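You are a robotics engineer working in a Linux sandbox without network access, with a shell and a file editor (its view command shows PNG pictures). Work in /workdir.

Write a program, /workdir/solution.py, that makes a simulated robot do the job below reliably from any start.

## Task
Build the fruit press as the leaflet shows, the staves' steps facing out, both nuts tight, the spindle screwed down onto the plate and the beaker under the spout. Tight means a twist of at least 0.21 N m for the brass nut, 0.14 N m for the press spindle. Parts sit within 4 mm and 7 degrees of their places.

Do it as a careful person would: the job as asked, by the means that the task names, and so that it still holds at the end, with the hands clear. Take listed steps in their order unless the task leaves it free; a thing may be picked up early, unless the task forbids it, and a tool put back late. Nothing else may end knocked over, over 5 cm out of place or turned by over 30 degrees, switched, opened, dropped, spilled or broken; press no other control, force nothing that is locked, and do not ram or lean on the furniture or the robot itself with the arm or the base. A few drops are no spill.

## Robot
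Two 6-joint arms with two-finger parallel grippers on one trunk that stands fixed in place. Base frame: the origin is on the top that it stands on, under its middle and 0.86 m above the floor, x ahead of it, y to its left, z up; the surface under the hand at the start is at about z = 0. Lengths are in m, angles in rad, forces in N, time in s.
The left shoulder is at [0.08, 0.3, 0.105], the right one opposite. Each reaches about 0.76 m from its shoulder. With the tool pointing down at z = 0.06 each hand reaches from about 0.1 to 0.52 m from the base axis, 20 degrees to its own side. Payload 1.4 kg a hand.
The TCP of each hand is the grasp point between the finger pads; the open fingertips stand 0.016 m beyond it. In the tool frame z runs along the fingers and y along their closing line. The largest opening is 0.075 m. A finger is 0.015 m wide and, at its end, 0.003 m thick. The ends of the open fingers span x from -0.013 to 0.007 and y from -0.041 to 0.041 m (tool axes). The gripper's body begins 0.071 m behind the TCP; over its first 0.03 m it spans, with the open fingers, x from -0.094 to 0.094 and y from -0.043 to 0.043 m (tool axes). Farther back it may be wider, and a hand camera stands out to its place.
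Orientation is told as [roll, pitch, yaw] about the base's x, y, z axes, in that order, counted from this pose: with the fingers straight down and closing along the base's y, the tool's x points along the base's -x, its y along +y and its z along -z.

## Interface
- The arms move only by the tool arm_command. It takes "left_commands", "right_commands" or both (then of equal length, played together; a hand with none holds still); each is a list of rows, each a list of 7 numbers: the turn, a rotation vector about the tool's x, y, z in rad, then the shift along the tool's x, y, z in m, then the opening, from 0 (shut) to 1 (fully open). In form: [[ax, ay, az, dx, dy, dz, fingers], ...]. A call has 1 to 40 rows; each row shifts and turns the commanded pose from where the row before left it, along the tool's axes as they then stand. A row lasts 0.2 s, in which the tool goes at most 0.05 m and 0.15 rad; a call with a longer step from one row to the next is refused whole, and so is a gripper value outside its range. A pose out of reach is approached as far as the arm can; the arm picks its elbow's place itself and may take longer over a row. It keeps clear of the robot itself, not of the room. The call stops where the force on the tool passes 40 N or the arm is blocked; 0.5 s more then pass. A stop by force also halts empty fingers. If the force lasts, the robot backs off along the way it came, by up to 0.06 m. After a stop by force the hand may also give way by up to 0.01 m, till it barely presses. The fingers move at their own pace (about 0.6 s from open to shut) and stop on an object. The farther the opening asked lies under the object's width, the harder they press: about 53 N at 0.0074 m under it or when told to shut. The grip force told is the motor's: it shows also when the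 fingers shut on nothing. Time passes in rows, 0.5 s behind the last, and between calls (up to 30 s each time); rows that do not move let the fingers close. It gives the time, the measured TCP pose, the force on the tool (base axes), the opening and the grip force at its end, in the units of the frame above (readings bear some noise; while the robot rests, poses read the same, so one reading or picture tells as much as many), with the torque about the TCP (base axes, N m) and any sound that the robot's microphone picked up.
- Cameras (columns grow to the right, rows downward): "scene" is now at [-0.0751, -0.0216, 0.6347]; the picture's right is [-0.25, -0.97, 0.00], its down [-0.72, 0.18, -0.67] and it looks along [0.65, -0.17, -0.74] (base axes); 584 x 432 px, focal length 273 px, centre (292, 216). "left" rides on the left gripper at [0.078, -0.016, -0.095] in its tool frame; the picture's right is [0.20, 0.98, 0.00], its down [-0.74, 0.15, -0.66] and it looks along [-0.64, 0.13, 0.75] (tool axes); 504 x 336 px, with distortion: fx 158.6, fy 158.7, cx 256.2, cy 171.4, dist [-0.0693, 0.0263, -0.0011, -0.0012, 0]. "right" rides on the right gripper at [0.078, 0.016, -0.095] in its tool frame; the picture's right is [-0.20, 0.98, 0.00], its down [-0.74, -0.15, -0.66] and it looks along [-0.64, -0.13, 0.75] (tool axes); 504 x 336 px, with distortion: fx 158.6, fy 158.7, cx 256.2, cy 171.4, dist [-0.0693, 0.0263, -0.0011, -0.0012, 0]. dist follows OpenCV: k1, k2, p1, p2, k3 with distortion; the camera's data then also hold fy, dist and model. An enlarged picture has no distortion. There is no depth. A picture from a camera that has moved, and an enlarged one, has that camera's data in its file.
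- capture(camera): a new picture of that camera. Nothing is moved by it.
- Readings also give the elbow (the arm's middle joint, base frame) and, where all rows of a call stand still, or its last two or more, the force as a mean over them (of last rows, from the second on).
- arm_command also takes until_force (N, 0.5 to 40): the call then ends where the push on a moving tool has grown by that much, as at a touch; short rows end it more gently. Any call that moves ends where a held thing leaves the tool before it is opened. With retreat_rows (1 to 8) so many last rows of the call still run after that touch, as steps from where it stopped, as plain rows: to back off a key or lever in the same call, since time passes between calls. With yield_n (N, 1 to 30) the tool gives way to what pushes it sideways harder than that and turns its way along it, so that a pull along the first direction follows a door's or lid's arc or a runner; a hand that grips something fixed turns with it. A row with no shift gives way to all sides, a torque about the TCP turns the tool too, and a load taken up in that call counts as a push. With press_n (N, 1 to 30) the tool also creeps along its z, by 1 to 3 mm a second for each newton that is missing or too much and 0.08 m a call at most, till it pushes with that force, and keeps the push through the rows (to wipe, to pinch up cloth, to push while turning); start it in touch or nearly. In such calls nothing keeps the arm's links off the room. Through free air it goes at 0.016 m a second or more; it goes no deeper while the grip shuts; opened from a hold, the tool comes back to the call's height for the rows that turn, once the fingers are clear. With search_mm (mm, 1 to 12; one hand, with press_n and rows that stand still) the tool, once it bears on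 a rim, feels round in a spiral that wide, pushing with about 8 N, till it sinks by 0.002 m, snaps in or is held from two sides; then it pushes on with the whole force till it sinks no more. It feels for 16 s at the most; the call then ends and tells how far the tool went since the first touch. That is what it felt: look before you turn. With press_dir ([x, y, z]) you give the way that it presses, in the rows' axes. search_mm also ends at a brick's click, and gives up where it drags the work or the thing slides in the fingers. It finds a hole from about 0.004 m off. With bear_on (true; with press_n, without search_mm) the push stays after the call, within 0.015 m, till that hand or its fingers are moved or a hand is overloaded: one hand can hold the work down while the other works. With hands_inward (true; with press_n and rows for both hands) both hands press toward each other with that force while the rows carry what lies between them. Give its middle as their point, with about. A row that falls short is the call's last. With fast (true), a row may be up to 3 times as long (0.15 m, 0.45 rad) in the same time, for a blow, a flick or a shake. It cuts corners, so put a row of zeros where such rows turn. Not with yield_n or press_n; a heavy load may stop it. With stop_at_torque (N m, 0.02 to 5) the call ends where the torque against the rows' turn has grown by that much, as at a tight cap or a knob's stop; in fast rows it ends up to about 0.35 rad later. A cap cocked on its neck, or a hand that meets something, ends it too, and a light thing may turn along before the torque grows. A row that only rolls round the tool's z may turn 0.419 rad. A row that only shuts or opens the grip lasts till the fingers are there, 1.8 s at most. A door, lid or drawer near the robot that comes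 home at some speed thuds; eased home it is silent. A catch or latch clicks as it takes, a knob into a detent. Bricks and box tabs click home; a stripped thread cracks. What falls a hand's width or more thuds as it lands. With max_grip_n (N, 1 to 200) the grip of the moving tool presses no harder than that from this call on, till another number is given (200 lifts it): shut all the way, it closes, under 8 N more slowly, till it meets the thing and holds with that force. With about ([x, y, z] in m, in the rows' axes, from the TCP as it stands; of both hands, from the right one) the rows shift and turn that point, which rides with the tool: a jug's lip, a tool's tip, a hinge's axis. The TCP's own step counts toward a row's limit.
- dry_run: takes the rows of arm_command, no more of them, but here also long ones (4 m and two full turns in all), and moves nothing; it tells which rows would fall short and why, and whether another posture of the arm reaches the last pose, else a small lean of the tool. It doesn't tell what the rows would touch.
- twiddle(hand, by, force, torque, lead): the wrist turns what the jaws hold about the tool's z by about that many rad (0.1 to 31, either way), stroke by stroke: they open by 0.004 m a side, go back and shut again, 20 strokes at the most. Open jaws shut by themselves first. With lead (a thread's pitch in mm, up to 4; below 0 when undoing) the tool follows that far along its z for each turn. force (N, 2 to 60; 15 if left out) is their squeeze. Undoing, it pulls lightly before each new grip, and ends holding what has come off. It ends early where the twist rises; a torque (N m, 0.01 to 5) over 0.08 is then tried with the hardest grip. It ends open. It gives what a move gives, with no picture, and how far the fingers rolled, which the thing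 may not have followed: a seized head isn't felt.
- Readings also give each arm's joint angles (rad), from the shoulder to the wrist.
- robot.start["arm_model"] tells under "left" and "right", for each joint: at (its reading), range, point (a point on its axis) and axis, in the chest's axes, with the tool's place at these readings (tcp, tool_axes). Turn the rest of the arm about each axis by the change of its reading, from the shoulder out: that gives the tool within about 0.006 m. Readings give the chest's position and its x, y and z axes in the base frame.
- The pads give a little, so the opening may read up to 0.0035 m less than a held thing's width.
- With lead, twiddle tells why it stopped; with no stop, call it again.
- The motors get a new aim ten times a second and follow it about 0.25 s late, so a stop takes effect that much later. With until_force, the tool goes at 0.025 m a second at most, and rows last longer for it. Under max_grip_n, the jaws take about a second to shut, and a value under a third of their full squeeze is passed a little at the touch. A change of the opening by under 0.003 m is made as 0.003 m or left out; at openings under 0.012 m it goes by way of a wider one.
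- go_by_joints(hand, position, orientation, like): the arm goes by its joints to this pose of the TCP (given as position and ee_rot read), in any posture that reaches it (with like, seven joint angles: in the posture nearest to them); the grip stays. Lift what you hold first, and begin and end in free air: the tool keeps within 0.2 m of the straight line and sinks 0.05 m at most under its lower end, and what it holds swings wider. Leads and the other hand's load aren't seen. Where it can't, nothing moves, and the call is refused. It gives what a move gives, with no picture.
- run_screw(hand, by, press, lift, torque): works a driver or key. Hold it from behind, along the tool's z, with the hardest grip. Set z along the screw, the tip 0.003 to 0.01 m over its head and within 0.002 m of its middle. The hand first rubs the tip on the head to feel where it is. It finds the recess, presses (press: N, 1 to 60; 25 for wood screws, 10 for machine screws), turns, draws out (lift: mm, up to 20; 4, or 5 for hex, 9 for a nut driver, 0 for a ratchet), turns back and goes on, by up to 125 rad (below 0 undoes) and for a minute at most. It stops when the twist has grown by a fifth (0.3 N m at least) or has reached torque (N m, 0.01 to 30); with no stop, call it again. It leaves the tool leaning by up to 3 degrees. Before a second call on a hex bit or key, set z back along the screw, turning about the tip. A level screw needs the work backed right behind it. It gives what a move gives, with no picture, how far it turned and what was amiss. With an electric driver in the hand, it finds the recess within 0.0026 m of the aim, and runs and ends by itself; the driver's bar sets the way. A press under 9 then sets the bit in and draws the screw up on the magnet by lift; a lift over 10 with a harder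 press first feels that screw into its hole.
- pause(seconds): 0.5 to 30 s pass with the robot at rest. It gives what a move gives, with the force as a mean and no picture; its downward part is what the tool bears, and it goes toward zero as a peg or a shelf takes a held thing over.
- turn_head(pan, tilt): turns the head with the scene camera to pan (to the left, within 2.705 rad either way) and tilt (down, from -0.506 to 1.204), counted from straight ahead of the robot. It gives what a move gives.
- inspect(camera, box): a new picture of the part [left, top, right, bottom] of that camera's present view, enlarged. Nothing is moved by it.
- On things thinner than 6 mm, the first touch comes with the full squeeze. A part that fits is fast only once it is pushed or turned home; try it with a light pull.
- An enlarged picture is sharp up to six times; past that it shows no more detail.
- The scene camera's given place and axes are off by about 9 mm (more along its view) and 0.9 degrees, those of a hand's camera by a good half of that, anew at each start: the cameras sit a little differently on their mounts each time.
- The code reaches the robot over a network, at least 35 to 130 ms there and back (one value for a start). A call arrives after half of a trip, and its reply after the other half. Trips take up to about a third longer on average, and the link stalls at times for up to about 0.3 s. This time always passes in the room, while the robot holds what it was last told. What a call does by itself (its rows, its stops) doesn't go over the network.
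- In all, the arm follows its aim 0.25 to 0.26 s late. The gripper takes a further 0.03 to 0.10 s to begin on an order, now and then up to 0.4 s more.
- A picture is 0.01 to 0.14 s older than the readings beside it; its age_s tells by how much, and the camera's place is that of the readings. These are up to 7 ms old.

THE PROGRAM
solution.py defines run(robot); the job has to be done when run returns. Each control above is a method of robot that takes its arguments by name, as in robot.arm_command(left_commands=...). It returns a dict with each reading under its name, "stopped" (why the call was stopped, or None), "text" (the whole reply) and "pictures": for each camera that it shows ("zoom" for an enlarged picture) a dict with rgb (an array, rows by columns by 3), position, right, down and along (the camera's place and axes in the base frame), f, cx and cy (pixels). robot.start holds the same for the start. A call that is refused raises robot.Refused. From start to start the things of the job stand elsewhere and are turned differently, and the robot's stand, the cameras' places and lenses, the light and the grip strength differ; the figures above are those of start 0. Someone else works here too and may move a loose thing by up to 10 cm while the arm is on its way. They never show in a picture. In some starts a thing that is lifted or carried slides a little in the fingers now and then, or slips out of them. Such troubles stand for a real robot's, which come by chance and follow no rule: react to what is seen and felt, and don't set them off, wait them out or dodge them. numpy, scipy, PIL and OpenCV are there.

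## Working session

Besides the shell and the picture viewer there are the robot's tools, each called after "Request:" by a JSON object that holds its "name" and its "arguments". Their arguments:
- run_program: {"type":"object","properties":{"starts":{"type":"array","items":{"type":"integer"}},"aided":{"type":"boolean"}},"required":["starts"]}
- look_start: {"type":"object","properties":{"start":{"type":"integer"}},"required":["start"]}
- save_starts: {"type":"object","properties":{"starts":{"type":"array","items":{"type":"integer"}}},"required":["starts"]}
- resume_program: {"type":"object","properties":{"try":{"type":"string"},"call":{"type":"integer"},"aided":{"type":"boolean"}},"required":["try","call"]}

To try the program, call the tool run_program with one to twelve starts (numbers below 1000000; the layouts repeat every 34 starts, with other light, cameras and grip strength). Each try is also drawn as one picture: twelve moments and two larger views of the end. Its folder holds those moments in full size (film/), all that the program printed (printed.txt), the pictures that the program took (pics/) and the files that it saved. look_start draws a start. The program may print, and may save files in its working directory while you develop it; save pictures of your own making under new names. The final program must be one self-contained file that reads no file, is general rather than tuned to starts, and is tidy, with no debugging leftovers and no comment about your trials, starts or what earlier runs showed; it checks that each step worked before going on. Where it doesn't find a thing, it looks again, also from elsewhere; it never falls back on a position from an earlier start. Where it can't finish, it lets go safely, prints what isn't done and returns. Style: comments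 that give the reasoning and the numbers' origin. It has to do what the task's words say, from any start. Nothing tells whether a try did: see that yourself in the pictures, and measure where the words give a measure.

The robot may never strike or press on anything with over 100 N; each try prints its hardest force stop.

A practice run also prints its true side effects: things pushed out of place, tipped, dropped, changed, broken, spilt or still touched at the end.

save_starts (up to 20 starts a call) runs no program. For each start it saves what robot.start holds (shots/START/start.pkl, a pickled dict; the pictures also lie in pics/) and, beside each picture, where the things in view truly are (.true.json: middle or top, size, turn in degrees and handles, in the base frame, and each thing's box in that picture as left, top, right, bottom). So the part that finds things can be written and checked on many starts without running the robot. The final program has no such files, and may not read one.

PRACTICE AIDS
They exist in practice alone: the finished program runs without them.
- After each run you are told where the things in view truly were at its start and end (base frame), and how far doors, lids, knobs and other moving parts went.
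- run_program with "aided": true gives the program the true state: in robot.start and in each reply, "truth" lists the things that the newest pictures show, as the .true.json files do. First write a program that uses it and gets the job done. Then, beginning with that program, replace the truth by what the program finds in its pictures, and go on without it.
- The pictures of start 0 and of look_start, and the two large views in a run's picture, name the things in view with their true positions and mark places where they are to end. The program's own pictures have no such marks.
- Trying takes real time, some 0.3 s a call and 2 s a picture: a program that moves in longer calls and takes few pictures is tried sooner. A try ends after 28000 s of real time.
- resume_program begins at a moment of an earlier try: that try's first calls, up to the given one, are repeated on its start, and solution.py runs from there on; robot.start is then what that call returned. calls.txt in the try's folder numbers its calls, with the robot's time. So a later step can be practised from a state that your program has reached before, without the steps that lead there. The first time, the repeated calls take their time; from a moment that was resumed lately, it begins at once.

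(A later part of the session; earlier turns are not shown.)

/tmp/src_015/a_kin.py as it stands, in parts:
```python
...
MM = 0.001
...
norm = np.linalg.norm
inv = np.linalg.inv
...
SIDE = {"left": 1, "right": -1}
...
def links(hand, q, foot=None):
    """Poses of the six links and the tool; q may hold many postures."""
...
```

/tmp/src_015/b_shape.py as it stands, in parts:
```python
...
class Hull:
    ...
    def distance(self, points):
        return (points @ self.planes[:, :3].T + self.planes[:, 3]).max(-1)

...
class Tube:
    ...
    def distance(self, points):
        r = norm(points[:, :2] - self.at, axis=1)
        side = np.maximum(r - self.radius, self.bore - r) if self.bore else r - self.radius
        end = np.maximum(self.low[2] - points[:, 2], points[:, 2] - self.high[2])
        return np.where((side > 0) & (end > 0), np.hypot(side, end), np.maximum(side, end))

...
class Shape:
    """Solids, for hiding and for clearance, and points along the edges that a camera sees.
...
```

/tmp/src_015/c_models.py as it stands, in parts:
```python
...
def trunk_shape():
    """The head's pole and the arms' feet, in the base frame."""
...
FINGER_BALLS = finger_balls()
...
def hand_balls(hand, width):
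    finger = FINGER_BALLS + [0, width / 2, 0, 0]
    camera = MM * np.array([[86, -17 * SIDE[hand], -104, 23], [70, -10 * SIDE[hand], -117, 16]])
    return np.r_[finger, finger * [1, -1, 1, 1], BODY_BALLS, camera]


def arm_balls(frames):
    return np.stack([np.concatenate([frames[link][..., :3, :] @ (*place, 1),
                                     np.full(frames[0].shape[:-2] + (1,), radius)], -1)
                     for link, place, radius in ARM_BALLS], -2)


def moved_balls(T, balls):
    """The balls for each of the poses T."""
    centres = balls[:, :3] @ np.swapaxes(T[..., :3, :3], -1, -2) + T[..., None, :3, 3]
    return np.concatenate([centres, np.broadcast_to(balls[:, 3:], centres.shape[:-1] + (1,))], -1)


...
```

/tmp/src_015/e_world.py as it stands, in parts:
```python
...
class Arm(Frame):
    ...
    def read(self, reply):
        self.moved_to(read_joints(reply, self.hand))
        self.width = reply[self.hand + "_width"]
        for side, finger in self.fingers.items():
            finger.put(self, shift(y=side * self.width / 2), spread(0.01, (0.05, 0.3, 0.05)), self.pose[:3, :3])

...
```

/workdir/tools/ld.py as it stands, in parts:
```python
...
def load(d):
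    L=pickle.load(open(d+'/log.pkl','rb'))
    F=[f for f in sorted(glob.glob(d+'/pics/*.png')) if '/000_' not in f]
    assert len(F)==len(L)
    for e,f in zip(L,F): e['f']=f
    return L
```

```bash
cd /workdir; cat src/k_screws.py src/l_job.py; cat exp/dry.py
```

```text
# ---------------------------------------------------------------- screwing

# A thread's pitch, and the height over its seat at which a part first meets it.
Thread = collections.namedtuple("Thread", "pitch length")
THREADS = {"nut": Thread(NUT_PITCH * MM, (STUD_TOP - POST_TOP - BEAM_HEIGHT) * MM),
           "spindle": Thread(SPINDLE_PITCH * MM, (POST_TOP + BUSH_HEIGHT - PLATE_TOP) * MM)}
# In N m. The task asks for 0.21 and 0.14; friction in the joints can add 0.3 to what the motors tell.
TWIST = 0.55
FIRST_STROKE = 80 * DEG
# So light a grip slips when the part comes home in mid stroke, before the stand is dragged round.
RUNNING_GRIP = 10


class Screws(Hands):
    @staticmethod
    def arc(arm, tool, start, end, pace=0.135):
        """Aims that take the tool from one angle of a stroke toward another, as far as the joints allow."""
        share = np.cumsum([0.3, 0.65] + [1] * int(abs(end - start) / pace) + [0.6, 0.2])
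        postures = arm.posture_for(np.array([tool(start + (end - start) * s) for s in share / share[-1]]))
        postures = postures[np.minimum.accumulate(joint_room(arm.readings_at(postures))) > 0.02]
        return arm.aims_along(postures) if len(postures) else []

    def start_thread(self, arm, goal):
        """Set the held part on its thread and turn it until it holds against a pull of some 4 N."""
        thing, tip = arm.held, np.eye(4)
        mouth = shift(z=THREADS[thing.name].length) @ goal

        def tool(height, angle=0.0):
            return self.stand.pose @ shift(z=height) @ mouth @ rot_z(-angle) @ inv(thing.value)

        def progress():
            arm.strain(2)
            self.watch_joint(arm, tip, 0.4)
            T = inv(self.stand.pose @ mouth) @ thing.pose
            return T[2, 3], -yaw_of(T)

        def push(by):
            self.send(arm, between(arm.aim, shift(z=-by) @ arm.aim, 3 * MM))

        self.watch_joint(arm, tip, 1)
        for attempt in range(5):
            self.line_up(arm, tool, tip, 0.5 * MM, attempt)
            for _ in range(2):
                push(7 * MM)
                rest, _ = progress()
            with contextlib.suppress(Stopped):
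                self.send(arm, self.arc(arm, lambda a: tool(rest - 7 * MM, a), 0, FIRST_STROKE, 0.07), stop_at_torque=0.3)
            self.unsettle(self.stand, 0.2)
            before, _ = progress()
            push(arm.lead()[5] - 14 * MM)
            after, angle = progress()
            if after < min(before + 3 * MM, 0):
                push(14 * MM)
                return
            self.send(arm, self.arc(arm, lambda a: tool(0.012, a), angle, 0))
        raise Trouble("the %s does not catch its thread" % thing.name)

    def longest_stroke(self, thing, axis):
        """The arm and the grip that turn the part farthest in one go, all the way down, and how far.
        Steep grips are preferred, since the hand's camera sees over the beam from them."""
        way, step = self.stand.pose @ np.array([shift(z=(thing.value - axis)[2, 3] + 0.012) @ axis, axis]), 5 * DEG
        table = [g._replace(liking=1) for g in GRIPS[thing.name]
                 if abs(g.tool[1, 2]) < 0.01 and g.tool[0, 2] > 0.3 and g.tool[2, 2] < -0.1]
        steepness, best = np.array([1 - g.tool[2, 2] for g in table]), (0,)
        for arm in self.arms.values():
            ease = self.ease(arm, thing, way @ rot_z(np.arange(72 // len(thing.alike)) * step)[:, None], table, SPARE)
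            runs = [np.zeros(len(table))]
            for row in np.tile(ease.swapaxes(0, 1).reshape(72, -1), (2, 1)):
                runs.append((runs[-1] + 1) * (row > 0.3))
            spans = (np.array(runs[1:]) - 1) * step
            k, g = np.unravel_index((spans * steepness).argmax(), spans.shape)
            if spans[k, g] * steepness[g] > best[0]:
                best = spans[k, g] * steepness[g], arm, table[g]._replace(tool=rot_z(k * step) @ table[g].tool), spans[k, g]
        if not best[0]:
            raise Trouble("no hand can turn the %s" % thing.name)
        return best[1:]

    def tighten(self, arm, thing, span):
        """Turn on in small steps, by span at most; True once the twist is reached."""
        reached = 0
        while span > 0 and reached < 2:
            lever = (arm.pose - thing.pose)[:3, 3]
            twist = (self.reply[arm.hand + "_wrist_torque"] + np.cross(lever, self.reply[arm.hand + "_force"]))[2]
            reached = (reached + 1) * (twist > TWIST)
            step = np.interp(twist, (0.2, TWIST), (0.03, 0.01)) * (not reached)
            self.slide(arm, thing.pose @ rot_z(-step) @ inv(thing.pose) @ arm.pose, PINCH)
            span -= max(step, 0.008)
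        return reached == 2

    def screw_down(self, thing, seat):
        """Turn a started part stroke by stroke until it is home and tight."""
        pitch, snug = THREADS[thing.name].pitch, False
        arm, grip, span = self.longest_stroke(thing, seat)
        wide, lead = grip.width + SPARE + 4 * MM, pitch / (2 * np.pi)

        def height():
            return (thing.value - seat)[2, 3]

        def tool(angle):
            return self.stand.pose @ seat @ shift(z=max(height() - lead * angle, 0)) @ rot_z(-angle) @ grip.tool

        def look():
            self.unsettle(self.stand, 0.15)
            thing.loosen(spread((0.2, 0.2, 20), (0.1, 0.1, pitch / MM / 3)))
            self.watch([self.stand, thing], cloud(thing.corners().mean(0) - 0.04 * UP, 0.07), ["scene", arm.hand])

        upright = seat @ shift(z=height()) @ rot_z(yaw_of(thing.value))
        thing.put(self.stand, upright, spread((0.4, 0.4, 5), (0.4, 0.4, 0.7)))
        self.park(self.other(arm))
        self.rise(arm)
        arm.opening = wide
        self.travel(arm, arm.posture_for(shift(z=0.012) @ tool(0)))
        strokes = int(1.2 * (max(height(), 0) + 2 * MM) / (lead * span)) + 2
        for stroke in range(strokes + 4):
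            if stroke % 3 == 0 or snug:
                look()
            self.settle(arm, tool(0), PINCH, 2 * MM)
            tight = False
            if snug or stroke >= strokes:
                self.shut(arm, thing, grip.width)
                tight, snug = self.tighten(arm, thing, min(span, 1.2)), False
            else:
                self.shut(arm, thing, grip.width, RUNNING_GRIP)
                try:
                    self.send(arm, self.arc(arm, tool, 0, span), stop_at_torque=0.15)
                except Stopped as stop:
                    snug = "torque" in str(stop)
            angle = wrapped(yaw_of(grip.tool @ inv(arm.pose) @ self.stand.pose @ seat) - 1) + 1
            thing.value = shift(z=-np.clip(height() + MM, 0, lead * angle)) @ thing.value @ rot_z(-angle)
            self.send(arm, [wide] + ([] if tight else self.arc(arm, lambda a: shift(z=lead * a) @ tool(a), angle, 0)))
            if tight:
                arm.strain(3)
                self.rise(arm)
                look()
                if height() > 2.5 * MM:
                    raise Trouble("the %s binds before it is home" % thing.name)
                return
        raise Trouble("the %s does not come tight" % thing.name)


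# ---------------------------------------------------------------- the job

HOOP_SEAT = shift(z=(SLOT_FLOOR + STEP_HEIGHT) * MM) @ rot_z(np.pi / 2)
SIEVE_SEAT, PLATE_SEAT = shift(z=RING_TOP * MM), shift(z=(RING_TOP + MASH_HEIGHT) * MM)
BEAM_SEAT, BEAKER_SEAT = shift(z=POST_TOP * MM), shift(BEAKER_X * MM, 0, BOARD_TOP * MM)
STAVE_TOP, SIEVE_TOP = (SLOT_FLOOR + STAVE_HEIGHT) * MM, (RING_TOP + 82) * MM


class Job(Screws):
    def __init__(self, robot):
        super().__init__(robot)
        self.tight = []

    def persist(self, step, *arguments):
        """Take a step, and after a mishap take it again."""
        for _ in range(5):
            try:
                return step(*arguments)
            except Trouble:
                with contextlib.suppress(Trouble):
                    self.recover()
        return step(*arguments)

    def recover(self):
        """After a mishap: see what has become of a load, and free the fingers that carry nothing."""
        for arm in self.arms.values():
            if arm.held and arm.width < 0.8 * MM:
                self.lost.append(arm.held)
                arm.held.hand_to(None)
                arm.held.found, arm.held.fell, arm.held = False, True, None
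            if not arm.held and arm.opening < max(arm.width - 3 * MM, MM):
                self.send(arm, [arm.eased(8 * MM), arm.width + SPARE])
            self.rise(arm)
            if arm.held in self.lost:
                self.lost = [thing for thing in self.lost if thing is not arm.held]
                if not self.regain(arm):
                    self.put_away(arm)
        if self.stand in self.lost:
            self.review([self.stand])

    def put_away(self, arm):
        """Set a load down on any free spot, by feel."""
        if arm.held:
            move = self.best_move(arm.held, self.holds(arm.held), self.spots(arm.held))
            if not move.score:
                raise Trouble("there is no room to set the %s down" % arm.held.name)
            self.set_down(arm, move.place, False)

    def prepare(self):
        self.persist(self.survey)
        for arm in self.arms.values():
            self.persist(self.calibrate, arm)
        self.persist(self.find, [self.sieve, self.plate, self.beaker, self.spindle, *self.nuts], (), 7)

    def offset(self, thing, seat):
        """The shift of its middle from its seat, and its turn. A screwed part may face any way."""
        T, middle = inv(self.stand.pose @ seat) @ thing.pose, thing.shape.middle()
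        if thing.round or thing.name in THREADS:
            return apply(T, middle) - middle, lean_of(T)
        return apply(T, middle) - middle, norm(turn_of((T @ thing.alike)[:, :3, :3]), axis=1).min()

    def sits(self, thing, seat):
        """Whether it is safely within the 4 mm and 7 degrees that the task allows. Until it is tight,
        a screwed part may be anywhere along its thread."""
        off, turned = self.offset(thing, seat)
        if thing.name in THREADS and thing not in self.tight:
            return self.entered(thing, seat, [shift(z=THREADS[thing.name].length + ABOVE)])
        return thing.found and norm(off) < 3.3 * MM and turned < 6 * DEG

    def entered(self, thing, seat, way):
        """Whether it is past the mouth of its opening, if not yet home."""
        (off, turned), start = self.offset(thing, seat), way[0][:3, 3]
        return (thing.found and norm(off) < norm(start) - ABOVE - MM and norm(np.cross(off, unit(start))) < 7 * MM
                and turned < 15 * DEG)

    @staticmethod
    @contextlib.contextmanager
    def attempt(arm, tool):
        """What fails from this pose of the tool is next tried from another."""
        try:
            yield
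        except Trouble:
            arm.barred = np.r_[arm.barred, [np.nan_to_num(arm.posture_for(tool))]]
            raise

    def install(self, things, seat, way, put_in):
        """Bring one of the things to its seat, which is given in the stand's axes. The way lists
        poses in the seat's axes that must be within reach; put_in goes on from the first."""
        things = [thing for thing in things if thing not in self.seats]
        for arm in self.arms.values():
            arm.barred = arm.barred[:1]
        for _ in range(8):
            self.persist(self.advance, things, seat, way, put_in)
            for thing in things:
                if self.sits(thing, seat):
                    thing.hand_to(self.stand)
                    self.seats[thing] = seat
                    return thing
        raise Trouble("the %s does not come to sit in its place" % things[0].name)

    def advance(self, things, seat, way, put_in):
        """Move one of the things once: to its seat if that can be done, else to a better spot."""
        def places():
            return self.stand.pose @ seat @ np.array(way)[None]

        held = [thing for thing in things if isinstance(thing.parent, Arm)]
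        if not held:
            self.review(things, [self.stand.pose @ seat])
            for thing in things:
                if self.sits(thing, seat):
                    return
                if self.entered(thing, seat, way):
                    return self.finish(*self.take_again(thing, seat), seat, way, put_in)
            thing, move = self.plan([thing for thing in things if thing.found], places())
            with self.attempt(move.arm, shift(z=HOVER) @ thing.pose @ move.grip.tool):
                self.pick(move.arm, thing, move.grip)
            held = [thing]
        thing, move = self.plan(held, places())
        self.park(self.other(move.arm))
        with self.attempt(move.arm, move.place[0] @ move.grip.tool):
            if not move.home:
                return self.set_down(move.arm, move.place)
            self.travel(move.arm, move.arm.posture_for(move.place[0] @ move.grip.tool))
            self.finish(move.arm, seat @ inv(places()[0, -1]) @ move.place[-1], seat, way, put_in)

    def take_again(self, thing, seat):
        """Grip a part that hangs in its opening by its highest side; gives the arm and the part's goal."""
        goal = min(seat @ thing.alike, key=lambda T: norm(gap(self.stand.pose @ T, thing.pose)))
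        raised = (thing.pose - self.stand.pose @ goal)[2]
        options = [(grip.liking * max(raised @ (grip.tool @ PINCH)[:, 3], MM) ** 2, arm, grip)
                   for arm, table in self.holds(thing).items() for grip in table]
        if not options:
            raise Trouble("the %s is stuck where no hand can grip it" % thing.name)
        _, arm, grip = max(options, key=lambda option: option[0])
        self.grasp(arm, thing, grip)
        return arm, goal

    def finish(self, arm, goal, seat, way, put_in):
        """A part that is half way in is let go whatever happens: carried off, it would drag the stand along."""
        thing = arm.held
        try:
            put_in(arm, goal)
        except Trouble:
            if arm.width < 0.8 * MM or not self.entered(thing, seat, way):
                raise
        self.let_go(arm, self.stand, RELEASE)
        self.watch([self.stand, thing], thing.corners())

    def lower_in(self, things, seat, mouth, tolerance):
        """Install a part that goes straight down into an opening, whose mouth is at that height."""
        depth = mouth - seat[2, 3]

        def put_in(arm, goal):
            self.watch_joint(arm, np.eye(4), 1)
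            self.insert(arm, lambda h: shift(z=depth + h) @ goal, np.eye(4), depth, tolerance)

        self.install(things, seat, [shift(z=depth + ABOVE), np.eye(4)], put_in)

    def fit_staves(self):
        # From far to near, so that those already in hide the next slot from neither camera.
        for slot in (4, 5, 3, 6, 7, 2, 8, 1, 9, 0):
            self.lower_in(self.staves, slot_pose(slot), RING_TOP * MM, 0.5 * MM)

    def fit_hoop(self):
        self.lower_in([self.hoop], HOOP_SEAT, STAVE_TOP, MM)

    def fit_sieve(self):
        self.lower_in([self.sieve], SIEVE_SEAT, STAVE_TOP, MM)

    def fit_plate(self):
        self.lower_in([self.plate], shift(*apply(self.sieve.value, 0.07 * UP)[:2]) @ PLATE_SEAT, SIEVE_TOP, MM)

    def fit_beam(self):
        """It goes on aslant, one hole at a time: the first stud then is a pivot for finding the second."""
        depth, first_in = (STUD_TOP - POST_TOP) * MM, 5 * MM

        def put_in(arm, goal):
            def slanted(first, first_height, second_height):
                slope = (first_height - second_height) / (2 * first[1, 3])
                return goal @ first @ shift(z=depth + first_height) @ rot_x(slope) @ inv(first)

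            def comfort(first):
                tool = self.stand.pose @ slanted(first, 0.012, 0.024) @ inv(self.beam.value)
                nearness = np.sign(first[1, 3] * (inv(self.beam.value) @ PINCH)[1, 3])
                return min(freedom(arm.readings_at(arm.posture_for(tool))), 0.08) + 0.005 * nearness

            near = max((shift(y=end * POST_Y * MM) for end in (1, -1)), key=comfort)
            self.attend(self.other(arm), apply(self.stand.pose, UP * STUD_TOP * MM), 0.18)
            self.watch_joint(arm, near, 1)
            self.insert(arm, lambda h: slanted(near, h, h + 2.4 * first_in), near, first_in, 0.5 * MM)
            self.insert(arm, lambda h: slanted(near, min(h, -first_in), h), inv(near), depth, 0.5 * MM)

        self.install([self.beam], BEAM_SEAT, [shift(z=depth + ABOVE), np.eye(4)], put_in)

    def screw_on(self, things, seat):
        mouth = shift(z=THREADS[things[0].name].length)
        way = [shift(z=ABOVE) @ mouth, *(mouth @ rot_z(np.linspace(0, -FIRST_STROKE, 5))), mouth]
        for last_try in (False, True):
            thing = self.install(things, seat, way, self.start_thread)
            try:
                self.persist(self.screw_down, thing, seat)
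                return self.tight.append(thing)
            except Trouble:
                if last_try:
                    raise
                del self.seats[thing]

    def fit_nuts(self):
        for y in (-POST_Y, POST_Y):
            self.screw_on(self.nuts, shift(0, y * MM, (POST_TOP + BEAM_HEIGHT) * MM))

    def fit_spindle(self):
        self.screw_on([self.spindle], shift(*self.beam.value[:2, 3] / 2, PLATE_TOP * MM))

    def set_beaker(self):
        """The spout is too low to lift it over the guide, so it slides in from the open end."""
        def put_in(arm, goal):
            def tool(back, height):
                return self.stand.pose @ shift(-back, 0, height) @ goal @ inv(self.beaker.value)

            self.watch_joint(arm, np.eye(4), 1)
            start = self.offset(self.beaker, BEAKER_SEAT)[0]
            if start[0] < -0.02:
                for height in (0.012, 0.005):
                    self.slide(arm, tool(0.04, height), self.beaker.value, gain=STEER)
                self.watch_joint(arm, np.eye(4), 0.2)
            for back in np.minimum((0.028, 0.016, 0.006, 0.001), abs(start[0])):
                self.slide(arm, tool(back, 0.003), self.beaker.value, 0.006, STEER)
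            self.settle(arm, tool(0.0005, 0.003), self.beaker.value, 1.2 * MM)
            self.sink(arm, shift(z=-6 * MM), PINCH, 2 * MM)

        self.install([self.beaker], BEAKER_SEAT, [shift(-0.04, 0, 0.025), shift(-0.04), np.eye(4)], put_in)

    def check(self):
        """Look the whole press over, with the hands out of the way."""
        for arm in self.arms.values():
            self.park(arm)
        for thing in self.seats:
            self.unsettle(thing, 0.3)
        self.watch([self.stand], np.concatenate([thing.corners() for thing in self.seats]))
        for thing, seat in self.seats.items():
            if not self.sits(thing, seat):
                raise Trouble("the %s has left its place" % thing.name)

    def withdraw(self):
        """Put down whatever is held and take the hands away, as far as each of that works."""
        with contextlib.suppress(Trouble):
            self.recover()
        for arm in self.arms.values():
            with contextlib.suppress(Trouble):
                self.persist(self.put_away, arm)
            with contextlib.suppress(Trouble):
                if arm.held:
                    self.let_go(arm, None, SPARE)
                self.park(arm)


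def run(robot):
    job = Job(robot)
    steps = [("finding the parts", job.prepare), ("staves", job.fit_staves), ("hoop", job.fit_hoop),
             ("sieve", job.fit_sieve), ("plate", job.fit_plate), ("beam", job.fit_beam), ("nuts", job.fit_nuts),
             ("spindle", job.fit_spindle), ("beaker", job.set_beaker), ("last look", lambda: job.persist(job.check))]
    try:
        while steps:
            steps[0][1]()
            del steps[0]
        print("The press is built.")
    except Trouble as trouble:
        print("Gave up: %s. Not done: %s." % (trouble, ", ".join(name for name, _ in steps)))
        job.withdraw()

def run(robot):
    rng = np.random.default_rng(int(abs(robot.start['pictures']['scene']['position'][0]) * 1e7)); out = []; tr = [(trunk_shape(), np.eye(4))]; t0 = _time.time()
    for h in ('right', 'left'):
        n = 30000; s = SIDE[h]
        T = pose(place=rng.uniform((0.06, -0.12, 0.02), (0.28, 0.5, 0.2), (n, 3)) * [1, s, 1]) @ rot_z(rng.uniform(0, 7, n)) @ rot_y(rng.uniform(0, 1.3, n)) @ FINGERS_DOWN @ rot_z(rng.uniform(0, 7, n))
        q = inverse(h, T); ok = joint_room(q) > 0.06; T, q = T[ok][:4000], q[ok][:4000]; m = 0
        for A, p in zip(T, q):
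            F = links(h, p); b = np.r_[moved_balls(A, hand_balls(h, .04)), arm_balls(F)[1:]]
            g = clearance(b + [0, 0, 1, 0], [(tr[0][0], shift(z=1))], .1)
            if (b[:, 2] - b[:, 3]).min() < 0 or not -0.005 < g < 0.08: continue
            step = inv(read_pose(robot.start, h)) @ A
            try: r = robot.dry_run(**{h + '_commands': [np.r_[turn_of(step[:3, :3]), step[:3, 3], .55].tolist()]})
            except robot.Refused as e: r = dict(text='REFUSED %s' % e)
            out.append((h, A, p, g, {k: v for k, v in r.items() if k != 'pictures'})); m += 1
            if m > 450 or _time.time() - t0 > (130 if h == 'right' else 260): break
    _pk.dump(out, open('dry.pkl', 'wb')); print(len(out), round(_time.time() - t0))
```

```bash
cd /workdir; cat src/e_world.py; cat > /tmp/a1.py <<'E'
import pickle,collections,re
D=sum([pickle.load(open(f'/workdir/runs/016_start{k}/dry.pkl','rb')) for k in range(3)],[])
print(len(D), D[0][4].keys())
c=collections.Counter(re.sub(r'-?\d+\.?\d*','#',d[4]['text']) for d in D)
for t,n in c.most_common(12): print(n,t[:420])
E
python /tmp/a1.py
```

```text
# ---------------------------------------------------------------- what is known, and how surely

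ROUND = 24  # a round thing is planned for in steps of 15 degrees


def spread(turn_degrees, shift_mm):
    """Standard deviations of a nudge; each of the two is one number or three."""
    return np.r_[np.broadcast_to(turn_degrees, 3) * DEG, np.broadcast_to(shift_mm, 3) * MM]


def carried(J, lever):
    """The Jacobian of a nudge, moved to a point that rides along at that lever."""
    return np.r_[J[:3], J[3:] + np.cross(J[:3].T, lever).T]


def both(R):
    return np.kron(np.eye(2), R)


class Belief:
    """A Kalman filter over the errors of the arms and cameras and over the poses of the things."""

    def __init__(self):
        self.frames = []
        self.P = np.zeros((0, 0))
        self.rng = np.random.default_rng(0)

    def add(self, frame, sigma):
        frame.where = slice(len(self.P), len(self.P) + len(sigma))
        self.frames.append(frame)
        self.P = np.pad(self.P, (0, len(sigma)))
        self.P[frame.where, frame.where] = np.diag(np.square(sigma))

    def move(self, step):
        for frame in self.frames:
            frame.move(step[frame.where])

    def saved(self):
        return self.P.copy(), [(frame.value, frame.parent) for frame in self.frames]

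    def restore(self, saved):
        self.P = saved[0].copy()
        for frame, state in zip(self.frames, saved[1]):
            frame.value, frame.parent = state

    def tell(self, A, miss, sigma):
        """Take in that A times the state is off by miss, give or take sigma."""
        gain = self.P @ A.T @ inv(A @ self.P @ A.T + np.diag(np.square(sigma)))
        self.move(gain @ miss)
        self.P -= gain @ A @ self.P

    def sights(self, views, things, apart=2.2):
        """Outline, Jacobian and thing for each thing that a view shows enough of."""
        solids = [solid for frame in self.frames for solid in frame.solids()]
        middles = np.array([apply(T, shape.middle()) for shape, T in solids])
        radii = np.array([shape.radius() for shape, _ in solids])
        sights = []
        for view in views:
            back = inv(view.camera.pose)
            for thing in things:
                middle, radius = apply(back @ thing.pose, thing.shape.middle()), thing.shape.radius()
                if middle[2] > 2 * radius and not view.holds(middle, -2 * radius * view.f / middle[2]):
                    continue
                between = Balls(np.c_[apply(back, middles), radii + radius]).crossed(middle[None], np.zeros(3))[0]
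                blockers = [(solids[i][0], back @ solids[i][1]) for i in np.flatnonzero(between)]
                outline = Outline(view, thing.shape, back @ thing.pose, blockers, apart)
                if outline.weight.sum() > 3:
                    sights.append((outline, thing.jacobian_from(view.camera), thing))
        return sights

    def doubt(self, outline, A):
        """How far, in m, the outline may be off across its edges."""
        J = outline.jacobian(outline.pose)
        return np.sqrt(((J @ (A @ self.P @ A.T)) * J).sum(1).mean()) / outline.zoom

    def hunt(self, sights):
        """Try thousands of likely states, ever closer round the best; gives the step to that one."""
        A = max(sights, key=lambda s: s[0].weight.sum() * self.doubt(s[0], s[1]))[1]
        root = np.linalg.cholesky(A @ self.P @ A.T + 1e-14 * np.eye(6))
        steps = self.P @ A.T @ inv(root).T
        weights = np.sqrt([outline.weight.sum() for outline, _, _ in sights])
        weights /= weights.sum()
        slack = 0.8 * weights @ [self.doubt(outline, A) for outline, A, _ in sights]
        tries = self.rng.normal(size=(1500, 6)) * self.rng.uniform(0.3, 1.6, (1500, 1))
        for width in (0.4, 0.28, 0.18, 0.1, 0.06, 0.0):
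            score = -0.003 * (tries ** 2).sum(1)
            for (outline, A, _), weight in zip(sights, weights):
                poses = nudged(outline.pose, tries @ (A @ steps).T)
                score += weight * outline.scores(poses, max(slack, 0.5 * MM), int(160 * weight) + 5)
            best = tries[np.argsort(-score)[:30]]
            tries = np.r_[best, np.repeat(best, 20, 0) + width * self.rng.normal(size=(600, 6))]
            slack *= 0.62
        return steps @ best[:5].mean(0) if best[:5].std(0).max() < 0.5 else steps @ best[0]

    def fit(self, views, things, faith=1.0):
        """Lay the things' outlines onto the views' edges. Gives, for each thing that shows, the
        share of its outline that has an edge under it and the length of that outline.
        With a faith under 1 the result is only a first guess, and most of the doubt stays."""
        sights = self.sights(views, things)
        if not sights:
            return {}
        doubt = np.average([self.doubt(o, A) for o, A, _ in sights], weights=[o.weight.sum() for o, _, _ in sights])
        total = np.zeros(len(self.P))
        if doubt > 0.8 * MM:
            total = self.hunt(self.sights(views, things, 0))
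            self.move(total)
        for _ in range(4):
            sights = self.sights(views, things) if total.any() else sights
            step, after, support = self.refine(sights, total, faith)
            self.move(step)
            total += step
            if all(abs(o.jacobian(o.pose) @ (A @ step)).mean() < o.blur() for o, A, _ in sights):
                break
        self.P = (after + after.T) / 2
        return {thing: (found / length, length) for thing, (found, length) in support.items()}

    def weakest(self, views, thing):
        """The least of the supports by which the edges fix the thing along its three axes. A long part
        fits any pair of parallel lines, but only where it truly lies do its ends have edges too."""
        found, length = np.full(3, 0.5), np.ones(3)
        for outline, _, _ in self.sights(views, [thing]):
            outline.measure(int(8 * outline.blur() + 1))
            shares = outline.weight[:, None] * (unit(outline.jacobian(outline.pose)[:, 3:]) @ outline.pose[:3, :3]) ** 2
            found += outline.misses(outline.pose, outline.blur())[1] @ shares
            length += shares.sum(0)
        return (found / length).min()

    def refine(self, sights, so_far, faith):
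        """Robust least squares, ever stricter about which edges count."""
        used = np.flatnonzero(sum(abs(A).sum(0) for _, A, _ in sights))
        cross, step = self.P[:, used], np.zeros(len(self.P))
        for outline, _, _ in sights:
            outline.measure(int(8 * outline.blur() + 1))
        for scale in (3.5, 3.0, 2.4, 1.8, 1.4, 1.1, 1.0):
            H, pull, support = np.zeros((len(used),) * 2), np.zeros(len(used)), {}
            for outline, A, thing in sights:
                T = nudged(outline.pose, A @ step)
                miss, trust = outline.misses(T, scale * outline.blur())
                w = trust * outline.weight
                support[thing] = support.get(thing, 0) + np.array([w.sum(), outline.weight.sum()])
                # Neighbouring points share their errors, so a whole outline counts as a few dozen.
                w = w / (1 + w.sum() / 30) / (0.5 * scale * outline.blur() * thing.roughness) ** 2
                J = outline.jacobian(T)
                H += A[:, used].T @ (J.T @ (J * w[:, None])) @ A[:, used]
                pull += A[:, used].T @ (J.T @ (w * miss))
            pull += H @ (so_far + step)[used]
            step = cross @ np.linalg.solve(np.eye(len(H)) + H @ cross[used], pull) - so_far
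        return step, self.P - cross @ np.linalg.solve(np.eye(len(H)) / faith + H @ cross[used], H @ cross.T), support


class Frame:
    """An uncertain pose in the axes of a parent, which is another frame or, if None, the base."""

    def __init__(self, belief, parent, local, sigma):
        self.belief, self.parent, self.value = belief, parent, local
        belief.add(self, sigma)

    @property
    def pose(self):
        return self.parent.pose @ self.value if self.parent else self.value

    def move(self, step):
        self.value = nudged(self.value, step)

    def solids(self):
        return []

    def jacobian(self):
        if not self.parent:
            J, axes = np.zeros((6, len(self.belief.P))), np.eye(3)
        else:
            axes = self.parent.pose[:3, :3]
            J = carried(self.parent.jacobian(), axes @ self.value[:3, 3])
        J[:, self.where] = both(axes)
        return J

    def jacobian_from(self, other):
        """How this frame is nudged, as seen from the other, when the state changes."""
        if not other:
            return self.jacobian()
        T = other.pose
        return both(T[:3, :3].T) @ (self.jacobian() - carried(other.jacobian(), self.pose[:3, 3] - T[:3, 3]))

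    def loosen(self, sigma, axes=np.eye(3), pivot=None):
        """It may have moved by so much about and along axes through a pivot, all in the base frame."""
        R = both(axes) if pivot is None else carried(both(axes), self.pose[:3, 3] - pivot)
        R = both(self.parent.pose[:3, :3].T) @ R if self.parent else R
        self.belief.P[self.where, self.where] += R @ np.diag(np.square(sigma)) @ R.T

    def put(self, parent, local, sigma, axes=np.eye(3)):
        self.parent, self.value = parent, local
        self.belief.P[self.where] = self.belief.P[:, self.where] = 0
        self.loosen(sigma, axes)

    def hand_to(self, parent):
        """From now on it rides with that parent."""
        F = np.eye(len(self.belief.P))
        F[self.where] = self.jacobian_from(parent)
        self.belief.P = F @ self.belief.P @ F.T
        self.parent, self.value = parent, inv(parent.pose) @ self.pose if parent else self.pose


class Thing(Frame):
    """A thing that looks the same in so many turns about its upright; roughness is that of its model."""

    def __init__(self, belief, name, shape, turns=1, roughness=1.0):
        super().__init__(belief, None, np.eye(4), np.zeros(6))
        self.name, self.shape, self.roughness = name, shape, roughness
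        self.round, self.alike = turns == ROUND, rot_z(np.arange(turns) * 2 * np.pi / turns)
        self.found = self.fell = False
        self.down = -UP

    def move(self, step):
        spin = self.value[:3, 2] * (self.value[:3, 2] @ step[:3]) * self.round
        super().move(step - np.r_[spin, 0, 0, 0])

    def put(self, parent, local, sigma, axes=np.eye(3)):
        super().put(parent, local, sigma, axes)
        self.found = True

    def solids(self):
        return [(self.shape, self.pose)] if self.found else []

    def corners(self):
        return apply(self.pose, self.shape.corners())


# A joint truly stands at its reading plus an offset, a sag for each N m of weight on it, its
# backlash (taken up by the weight, or else by the last move) and some play that changes as it moves.
# The arm's foot may be tilted. The sizes come from fitting this model to pictures of the stand.
OFFSET = np.array([1.2, 1.0, 1.4, 1.8, 1.8, 1.8]) * DEG
SAG, SAG_SPREAD = np.array([0, 0.04, 0.03, 0.33, 0.65, 0]) * DEG, np.array([0, 0.02, 0.03, 0.12, 0.25, 0]) * DEG
LOADED_SLACK, TRAILING_SLACK = np.array([[0, 0.15, 0.15, 0.15, 0.07, 0], [0.15, 0.02, 0.02, 0.02, 0.04, 0.04]]) * DEG
PLAY = np.array([0.08, 0.06, 0.06, 0.09, 0.12, 0.15]) * DEG
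FOOT, FOOT_SPREAD = spread((0, -1, 0), 0), spread((0.4, 0.6, 0), 3)
# The parts' masses in kg and the motors' stiffness in N m a rad, both from how far a laden arm droops.
MASSES = {"sieve": 0.28, "beam": 0.38, "hoop": 0.15, "spindle": 0.1}
STIFFNESS = np.array([160.0, 160.0, 160.0, 10.0, 10.0, 10.0])
# A moving joint trails its command by about so many rad.
FRICTION = np.array([0.005, 0.007, 0.009, 0.007, 0.008, 0.007])


class Arm(Frame):
    """The frame of a tool as it truly lies. Postures are true joint angles unless called readings."""

    def __init__(self, belief, hand, start):
        self.foot = Frame(belief, None, nudged(shift(*shoulder(hand)), FOOT), FOOT_SPREAD)
        super().__init__(belief, None, np.r_[np.zeros(6), SAG, np.zeros(6)], np.r_[OFFSET, SAG_SPREAD, PLAY])
        self.hand, self.readings, self.slack = hand, read_joints(start, hand), np.zeros(6)
        self.mount = inv(forward(hand, self.readings)) @ camera_pose(start["pictures"][hand])
        self.camera = Frame(belief, self, self.mount, spread(0.6, 4.5))
        self.fingers = {side: Thing(belief, "finger", finger_shape(side)) for side in (1, -1)}
        self.palm, self.held = palm_shape(self.mount), None
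        self.read(start)
        self.aim, self.opening = read_pose(start, hand), self.width
        self.barred = np.full((1, 6), 9.0)

    def read(self, reply):
        self.moved_to(read_joints(reply, self.hand))
        self.width = reply[self.hand + "_width"]
        for side, finger in self.fingers.items():
            finger.put(self, shift(y=side * self.width / 2), spread(0.01, (0.05, 0.3, 0.05)), self.pose[:3, :3])

    def moved_to(self, readings):
        kept = np.exp(-norm(readings - self.readings) / 0.25)
        play, P = slice(self.where.stop - 6, self.where.stop), self.belief.P
        P[play] *= kept
        P[:, play] *= kept
        P[play, play] += np.diag(PLAY ** 2) * (1 - kept ** 2)
        self.value = np.r_[self.value[:12], self.value[12:] * kept]
        self.slack = self.slack_after(readings - self.readings)
        self.readings, self.torques = readings, self.weight_on_joints(readings)

    def slack_after(self, turns):
        return np.clip(self.slack - turns, -TRAILING_SLACK, TRAILING_SLACK)

    def weight_on_joints(self, readings):
        return gravity_torques(self.hand, readings, MASSES.get(self.held.name, 0) if self.held else 0)

    def strain(self, times):
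        """A touch or a load bends the joints unseen, by so many times their play."""
        play = slice(self.where.stop - 6, self.where.stop)
        self.belief.P[play, play] += np.diag((times * PLAY) ** 2)

    def error(self, torques):
        return (self.value[:6] + self.value[6:12] * torques + self.value[12:]
                + self.slack + LOADED_SLACK * np.tanh(torques / 0.03))

    def readings_at(self, postures):
        return postures - self.error(self.weight_on_joints(postures - self.error(self.torques)))

    def aims_along(self, postures):
        """The commands under which the arm passes these postures, for all its friction and its load."""
        leads = [np.zeros(6)]
        for step in np.diff(postures, axis=0, prepend=[self.posture]):
            leads.append(np.clip(leads[-1] + step, -FRICTION, FRICTION))
        droop = (self.weight_on_joints(postures) - gravity_torques(self.hand, postures)) / STIFFNESS
        return list(forward(self.hand, self.readings_at(postures) - droop + leads[1:]))

    def lead(self):
        """The nudge by which the command is ahead of the tool's reading."""
        return gap(forward(self.hand, self.readings), self.aim)

    def eased(self, limit):
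        """The command with its lead cut to this length; a turn counts by the 0.2 m from wrist to tool."""
        lead = self.lead()
        return nudged(forward(self.hand, self.readings), lead * limit / max(limit, norm(lead[3:]), 0.2 * norm(lead[:3])))

    def posture_for(self, tools):
        return inverse(self.hand, shift(*shoulder(self.hand)) @ inv(self.foot.pose) @ tools)

    def frames_at(self, postures):
        return links(self.hand, postures, self.foot.pose)

    @property
    def posture(self):
        return self.readings + self.error(self.torques)

    @property
    def frames(self):
        return remembered_links(self.hand, tuple(self.posture), tuple(self.foot.pose.flat))

    @property
    def pose(self):
        return self.frames[6]

    def move(self, step):
        self.value = self.value + step

    def jacobian(self):
        J = carried(self.foot.jacobian(), (self.pose - self.foot.pose)[:3, 3])
        by_joint = arm_jacobian(self.hand, self.frames)
        J[:, self.where] = np.c_[by_joint, by_joint * self.torques, by_joint]
        return J

    def solids(self):
        motor = moved_balls(self.pose, BODY_BALLS[BODY_BALLS[:, 3] > 0.03])
        return [(self.palm, self.pose), (ball_shape(np.r_[arm_balls(self.frames), motor]), np.eye(4))]


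@functools.lru_cache(16)
def remembered_links(hand, q, foot):
    return links(hand, q, np.reshape(foot, (4, 4)))


def ball_shape(balls):
    shape = Shape()
    shape.solids.append(Balls(balls))
    return shape


2706 dict_keys(['stopped', 'text', 'every row is in reach'])
2013 every row is in reach
130 right hand would fall short: row # (row #: the arm would meet the robot's body; short by # m and # rad; no clear posture reaches the last pose from here; it does with the tool turned by [#, #, #] rad about the base axes)
124 left hand would fall short: row # (row #: the arm would meet the robot's body; short by # m and # rad; no clear posture reaches the last pose from here; it does with the tool turned by [#, #, #] rad about the base axes)
111 right hand would fall short: row # (row #: the arm would meet the robot's body; short by # m and # rad; another posture of the arm reaches the last pose)
97 left hand would fall short: row # (row #: the arm would meet the robot's body; short by # m and # rad; another posture of the arm reaches the last pose)
71 left hand would fall short: row # (row #: joint # at its end (# is at the shoulder); short by # m and # rad; another posture of the arm reaches the last pose)
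59 right hand would fall short: row # (row #: joint # at its end (# is at the shoulder); short by # m and # rad; another posture of the arm reaches the last pose)
46 right hand would fall short: row # (row #: the arm would meet the robot's body; short by # m and # rad; no clear posture reaches the last pose from here)
32 left hand would fall short: row # (row #: the arm would meet the robot's body; short by # m and # rad; no clear posture reaches the last pose from here)
13 right hand would fall short: row # (row #: joint # at its end (# is at the shoulder); short by # m and # rad; no clear posture reaches the last pose from here; it does with the tool turned by [#, #, #] rad about the base axes)
7 left hand would fall short: row # (row #: joint # at its end (# is at the shoulder); short by # m and # rad; no clear posture reaches the last pose from here; it does with the tool turned by [#, #, #] rad about the base axes)
1 right hand would fall short: row # (row #: joint #, # at its end (# is at the shoulder); short by # m and # rad; another posture of the arm reaches the last pose)
```

```bash
cd /workdir; cat > /tmp/a2.py <<'E'
exec(open('/workdir/tools/off.py').read())
import pickle,collections,re
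D=sum([pickle.load(open(f'/workdir/runs/016_start{k}/dry.pkl','rb')) for k in range(3)],[])
def kind(t):
    if 'every row' in t: return 'ok'
    if 'body' in t: return 'body_end' if 'no clear' in t else 'body_other'
    return 'joint_end' if 'no clear' in t else 'joint_other'
K=np.array([kind(d[4]['text']) for d in D]); G=np.array([d[3] for d in D])
for lo in range(-5,80,5):
    m=(G>=lo*MM)&(G<(lo+5)*MM)
    print(lo,dict(collections.Counter(K[m])))
# which ball / solid is nearest
tr=trunk_shape()
rows=[]
for d,k in zip(D,K):
    h,A,p,g,r=d
    F=links(h,p); hb=hand_balls(h,.04); b=np.r_[moved_balls(A,hb),arm_balls(F)[1:]]
    names=['fing']*(2*len(FINGER_BALLS))+['rail']*35+['b81']+['motor']*4+['brack']*5+['cam']*2+['up']*2+['fore']*4+['wr']*4
    best=(9,)
    for i,s in enumerate(tr.solids):
        sh=Shape(); sh.solids=[s]
        e=sh.distance(b[:,:3],b[:,3],.2)
        if e.min()<best[0]: best=(e.min(),i,names[e.argmin()])
    rows.append(best)
for key in sorted(set(r[1:] for r in rows)):
    m=np.array([r[1:]==key for r in rows])
    ok=np.sort(G[m&(K=='ok')])/MM; bad=np.sort(G[m&(K=='body_end')])/MM
    print(key,len(ok),len(bad),'ok min',ok[:4].round(),'bad max',bad[-6:].round())
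E
python /tmp/a2.py
```

```text
-5 {np.str_('body_end'): 79, np.str_('body_other'): 8, np.str_('ok'): 45, np.str_('joint_end'): 3, np.str_('joint_other'): 4}
0 {np.str_('body_end'): 68, np.str_('ok'): 32, np.str_('body_other'): 11, np.str_('joint_end'): 1, np.str_('joint_other'): 4}
5 {np.str_('body_other'): 15, np.str_('body_end'): 68, np.str_('ok'): 46, np.str_('joint_end'): 4, np.str_('joint_other'): 6}
10 {np.str_('body_other'): 20, np.str_('body_end'): 49, np.str_('ok'): 66, np.str_('joint_end'): 3, np.str_('joint_other'): 5}
15 {np.str_('ok'): 88, np.str_('body_end'): 31, np.str_('body_other'): 21, np.str_('joint_other'): 8, np.str_('joint_end'): 3}
20 {np.str_('joint_end'): 5, np.str_('ok'): 119, np.str_('body_other'): 20, np.str_('body_end'): 26, np.str_('joint_other'): 9}
25 {np.str_('ok'): 111, np.str_('body_other'): 18, np.str_('joint_other'): 12, np.str_('body_end'): 7}
30 {np.str_('ok'): 155, np.str_('body_other'): 24, np.str_('body_end'): 2, np.str_('joint_other'): 3}
35 {np.str_('body_other'): 13, np.str_('ok'): 144, np.str_('joint_other'): 7, np.str_('body_end'): 1}
40 {np.str_('ok'): 142, np.str_('body_other'): 15, np.str_('joint_other'): 10, np.str_('body_end'): 1}
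45 {np.str_('ok'): 149, np.str_('joint_end'): 1, np.str_('joint_other'): 13, np.str_('body_other'): 16}
50 {np.str_('ok'): 184, np.str_('body_other'): 10, np.str_('joint_other'): 11}
55 {np.str_('ok'): 145, np.str_('body_other'): 9, np.str_('joint_other'): 10, np.str_('joint_end'): 1}
60 {np.str_('ok'): 133, np.str_('joint_other'): 8, np.str_('body_other'): 4}
65 {np.str_('ok'): 154, np.str_('body_other'): 3, np.str_('joint_other'): 8}
70 {np.str_('ok'): 138, np.str_('body_other'): 1, np.str_('joint_other'): 4}
75 {np.str_('ok'): 162, np.str_('joint_other'): 10}
(0, 'b81') 4 0 ok min [-4.  3. 33. 42.] bad max []
(0, 'brack') 0 0 ok min [] bad max []
(0, 'cam') 108 0 ok min [-5. -5. -3. -3.] bad max []
(0, 'fing') 199 4 ok min [-5. -4. -4. -3.] bad max [-4. -2.  4. 12.]
(0, 'motor') 13 0 ok min [-2.  1.  5. 18.] bad max []
(0, 'rail') 19 1 ok min [-5. -3. -1.  7.] bad max [8.]
(0, 'wr') 9 2 ok min [-4.  1.  3.  4.] bad max [-3. 18.]
(1, 'b81') 2 0 ok min [ 8. 75.] bad max []
(1, 'brack') 6 0 ok min [ 5. 11. 14. 39.] bad max []
(1, 'cam') 136 0 ok min [-5. -4. -4. -3.] bad max []
(1, 'fing') 52 1 ok min [-5. -2. -2.  2.] bad max [-5.]
(1, 'fore') 15 0 ok min [10. 32. 35. 50.] bad max []
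(1, 'motor') 17 0 ok min [-4. -2.  1.  6.] bad max []
(1, 'rail') 9 0 ok min [-5.  3. 17. 23.] bad max []
(1, 'up') 66 2 ok min [15. 16. 18. 25.] bad max [-3.  3.]
(1, 'wr') 64 5 ok min [-3. -2. -1. -0.] bad max [-3. -3.  3.  3. 22.]
(3, 'b81') 1 0 ok min [16.] bad max []
(3, 'brack') 1 0 ok min [19.] bad max []
(3, 'cam') 49 2 ok min [ 3. 16. 23. 27.] bad max [-5.  2.]
(3, 'fing') 235 31 ok min [ 9. 11. 12. 15.] bad max [13. 14. 15. 15. 16. 20.]
(3, 'motor') 4 0 ok min [47. 58. 59. 79.] bad max []
(3, 'rail') 6 0 ok min [24. 32. 59. 63.] bad max []
(3, 'wr') 2 0 ok min [60. 71.] bad max []
(4, 'brack') 3 0 ok min [14. 42. 52.] bad max []
(4, 'cam') 183 33 ok min [-1.  1.  7.  7.] bad max [19. 20. 20. 21. 21. 27.]
(4, 'fing') 127 72 ok min [16. 17. 18. 18.] bad max [25. 26. 26. 29. 37. 42.]
(4, 'motor') 12 2 ok min [14. 18. 22. 25.] bad max [-1.  5.]
(4, 'rail') 18 6 ok min [19. 22. 23. 29.] bad max [-3. -1.  0. 11. 19. 20.]
(4, 'up') 8 0 ok min [70. 71. 72. 73.] bad max []
(4, 'wr') 6 0 ok min [47. 49. 50. 54.] bad max []
(5, 'b81') 1 0 ok min [40.] bad max []
(5, 'cam') 37 0 ok min [-4.  4. 13. 15.] bad max []
(5, 'fing') 232 36 ok min [10. 13. 14. 15.] bad max [15. 15. 16. 18. 18. 21.]
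(5, 'motor') 3 0 ok min [67. 75. 76.] bad max []
(5, 'rail') 14 0 ok min [14. 18. 21. 24.] bad max []
(5, 'wr') 1 2 ok min [79.] bad max [ 8. 11.]
(6, 'brack') 4 1 ok min [ 8. 32. 44. 46.] bad max [7.]
(6, 'cam') 179 40 ok min [0. 4. 6. 8.] bad max [17. 22. 24. 24. 25. 30.]
(6, 'fing') 116 78 ok min [15. 16. 17. 18.] bad max [23. 23. 24. 24. 29. 33.]
(6, 'motor') 15 2 ok min [ 2.  3. 13. 21.] bad max [-2. 17.]
(6, 'rail') 15 12 ok min [11. 14. 16. 24.] bad max [ 2.  3.  3.  5. 24. 24.]
(6, 'up') 12 0 ok min [69. 69. 72. 72.] bad max []
(6, 'wr') 10 0 ok min [-3. 19. 25. 30.] bad max []
```

```bash
cd /workdir; cat > /tmp/a3.py <<'E'
exec(open('/workdir/tools/off.py').read())
import pickle,collections,re
import matplotlib; matplotlib.use('Agg'); import matplotlib.pyplot as plt
E
python -c "import matplotlib" 2>&1 | tail -1
cat > /tmp/a3.py <<'E'
exec(open('/workdir/tools/off.py').read())
import pickle,collections,re
from scipy.optimize import minimize
D=sum([pickle.load(open(f'/workdir/runs/016_start{k}/dry.pkl','rb')) for k in range(3)],[])
def kind(t):
    if 'every row' in t: return 0
    return 1 if 'body' in t and 'no clear' in t else -1
D=[d for d in D if kind(d[4]['text'])>=0 and d[3]<.05]
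Y=np.array([kind(d[4]['text']) for d in D])
B=[];L=[]
for h,A,p,g,r in D:
    F=links(h,p); b=np.r_[moved_balls(A,hand_balls(h,.04)),arm_balls(F)[7:]]
    l=moved_balls(inv(F[0]),b); l[:,1]*=SIDE[h]
    b=b.copy(); b[:,1]*=SIDE[h]; B.append(b); L.append(l)
B=np.array(B);L=np.array(L); nf=2*len(FINGER_BALLS)
grp=np.array([0]*nf+[1]*36+[2]*4+[3]*5+[4]*2+[5]*4)
tipz=np.r_[FINGER_BALLS[:,2],FINGER_BALLS[:,2],np.zeros(51)]
def box(P,c,hw):
    d=abs(P-c)-hw; return norm(d.clip(0),axis=-1)+d.max(-1).clip(None,0)
def gaps(x,parts=False):
    x=x*MM
    R=B[...,3]+np.r_[0,x[10:15]][grp]+x[15]*(tipz<-.03)
    foot=box(B[...,:3],[.06,.3,0],[x[0],x[1],x[2]])-R
    r=np.hypot(B[...,0]-.06,B[...,1]-.3)-x[3]; z=B[...,2]-x[4]
    base=np.hypot(r.clip(0),z.clip(0))+np.maximum(r,z).clip(None,0)-R
    sh=box(L[...,:3],[x[5],x[6],0],[x[7],x[8],x[9]])-R
    g=np.array([foot.min(1),base.min(1),sh.min(1)])-x[16]
    return g if parts else g.min(0)
x0=np.array([38,102,32,50,70,20,0,35,50,35,0,0,0,0,0,0,15.])
def cost(x): return np.minimum(np.logaddexp(0,(2*Y-1)*gaps(x)/.002),6).sum()+.002*((x-x0)**2).sum()
r=minimize(cost,x0,method='Powell',options=dict(maxfev=1800,xtol=.3,ftol=1e-3)); x=r.x
print(x.round(1),r.fun,len(Y)); g=gaps(x)/MM; w=gaps(x,True).argmin(0)
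for k in range(3): print(k,'ok',np.sort(g[(Y==0)&(w==k)])[:8].round(),'bad',np.sort(g[(Y==1)&(w==k)])[-14:].round())
E
OMP_NUM_THREADS=1 timeout 500 python /tmp/a3.py
```

```text
ModuleNotFoundError: No module named 'matplotlib'
[ 27.2 102.9  38.2  47.5 122.1   2.4  -2.2  22.6  10.4  47.8  -3.5 -15.7 -15.1 -11.5 -22.9   4.4  21.7] 232.84869715486082 1429
0 ok [-6. -5. -3. -2. -2. -1. -1. -0.] bad [  4.   5.   5.   7.   7.  36.  65.  73.  92. 147. 149. 157. 180. 215.]
1 ok [-8. -8. -7. -7. -6. -6. -5. -5.] bad [ 1.  2.  2.  3.  3.  3.  4.  5.  6.  6.  7. 10. 17. 23.]
2 ok [-1.  0.  1.  1.  1.  2.  3.  3.] bad [-6. -5. -5. -5. -5. -3. -3. -2. -1. -1.  1.  2.  8. 18.]
```

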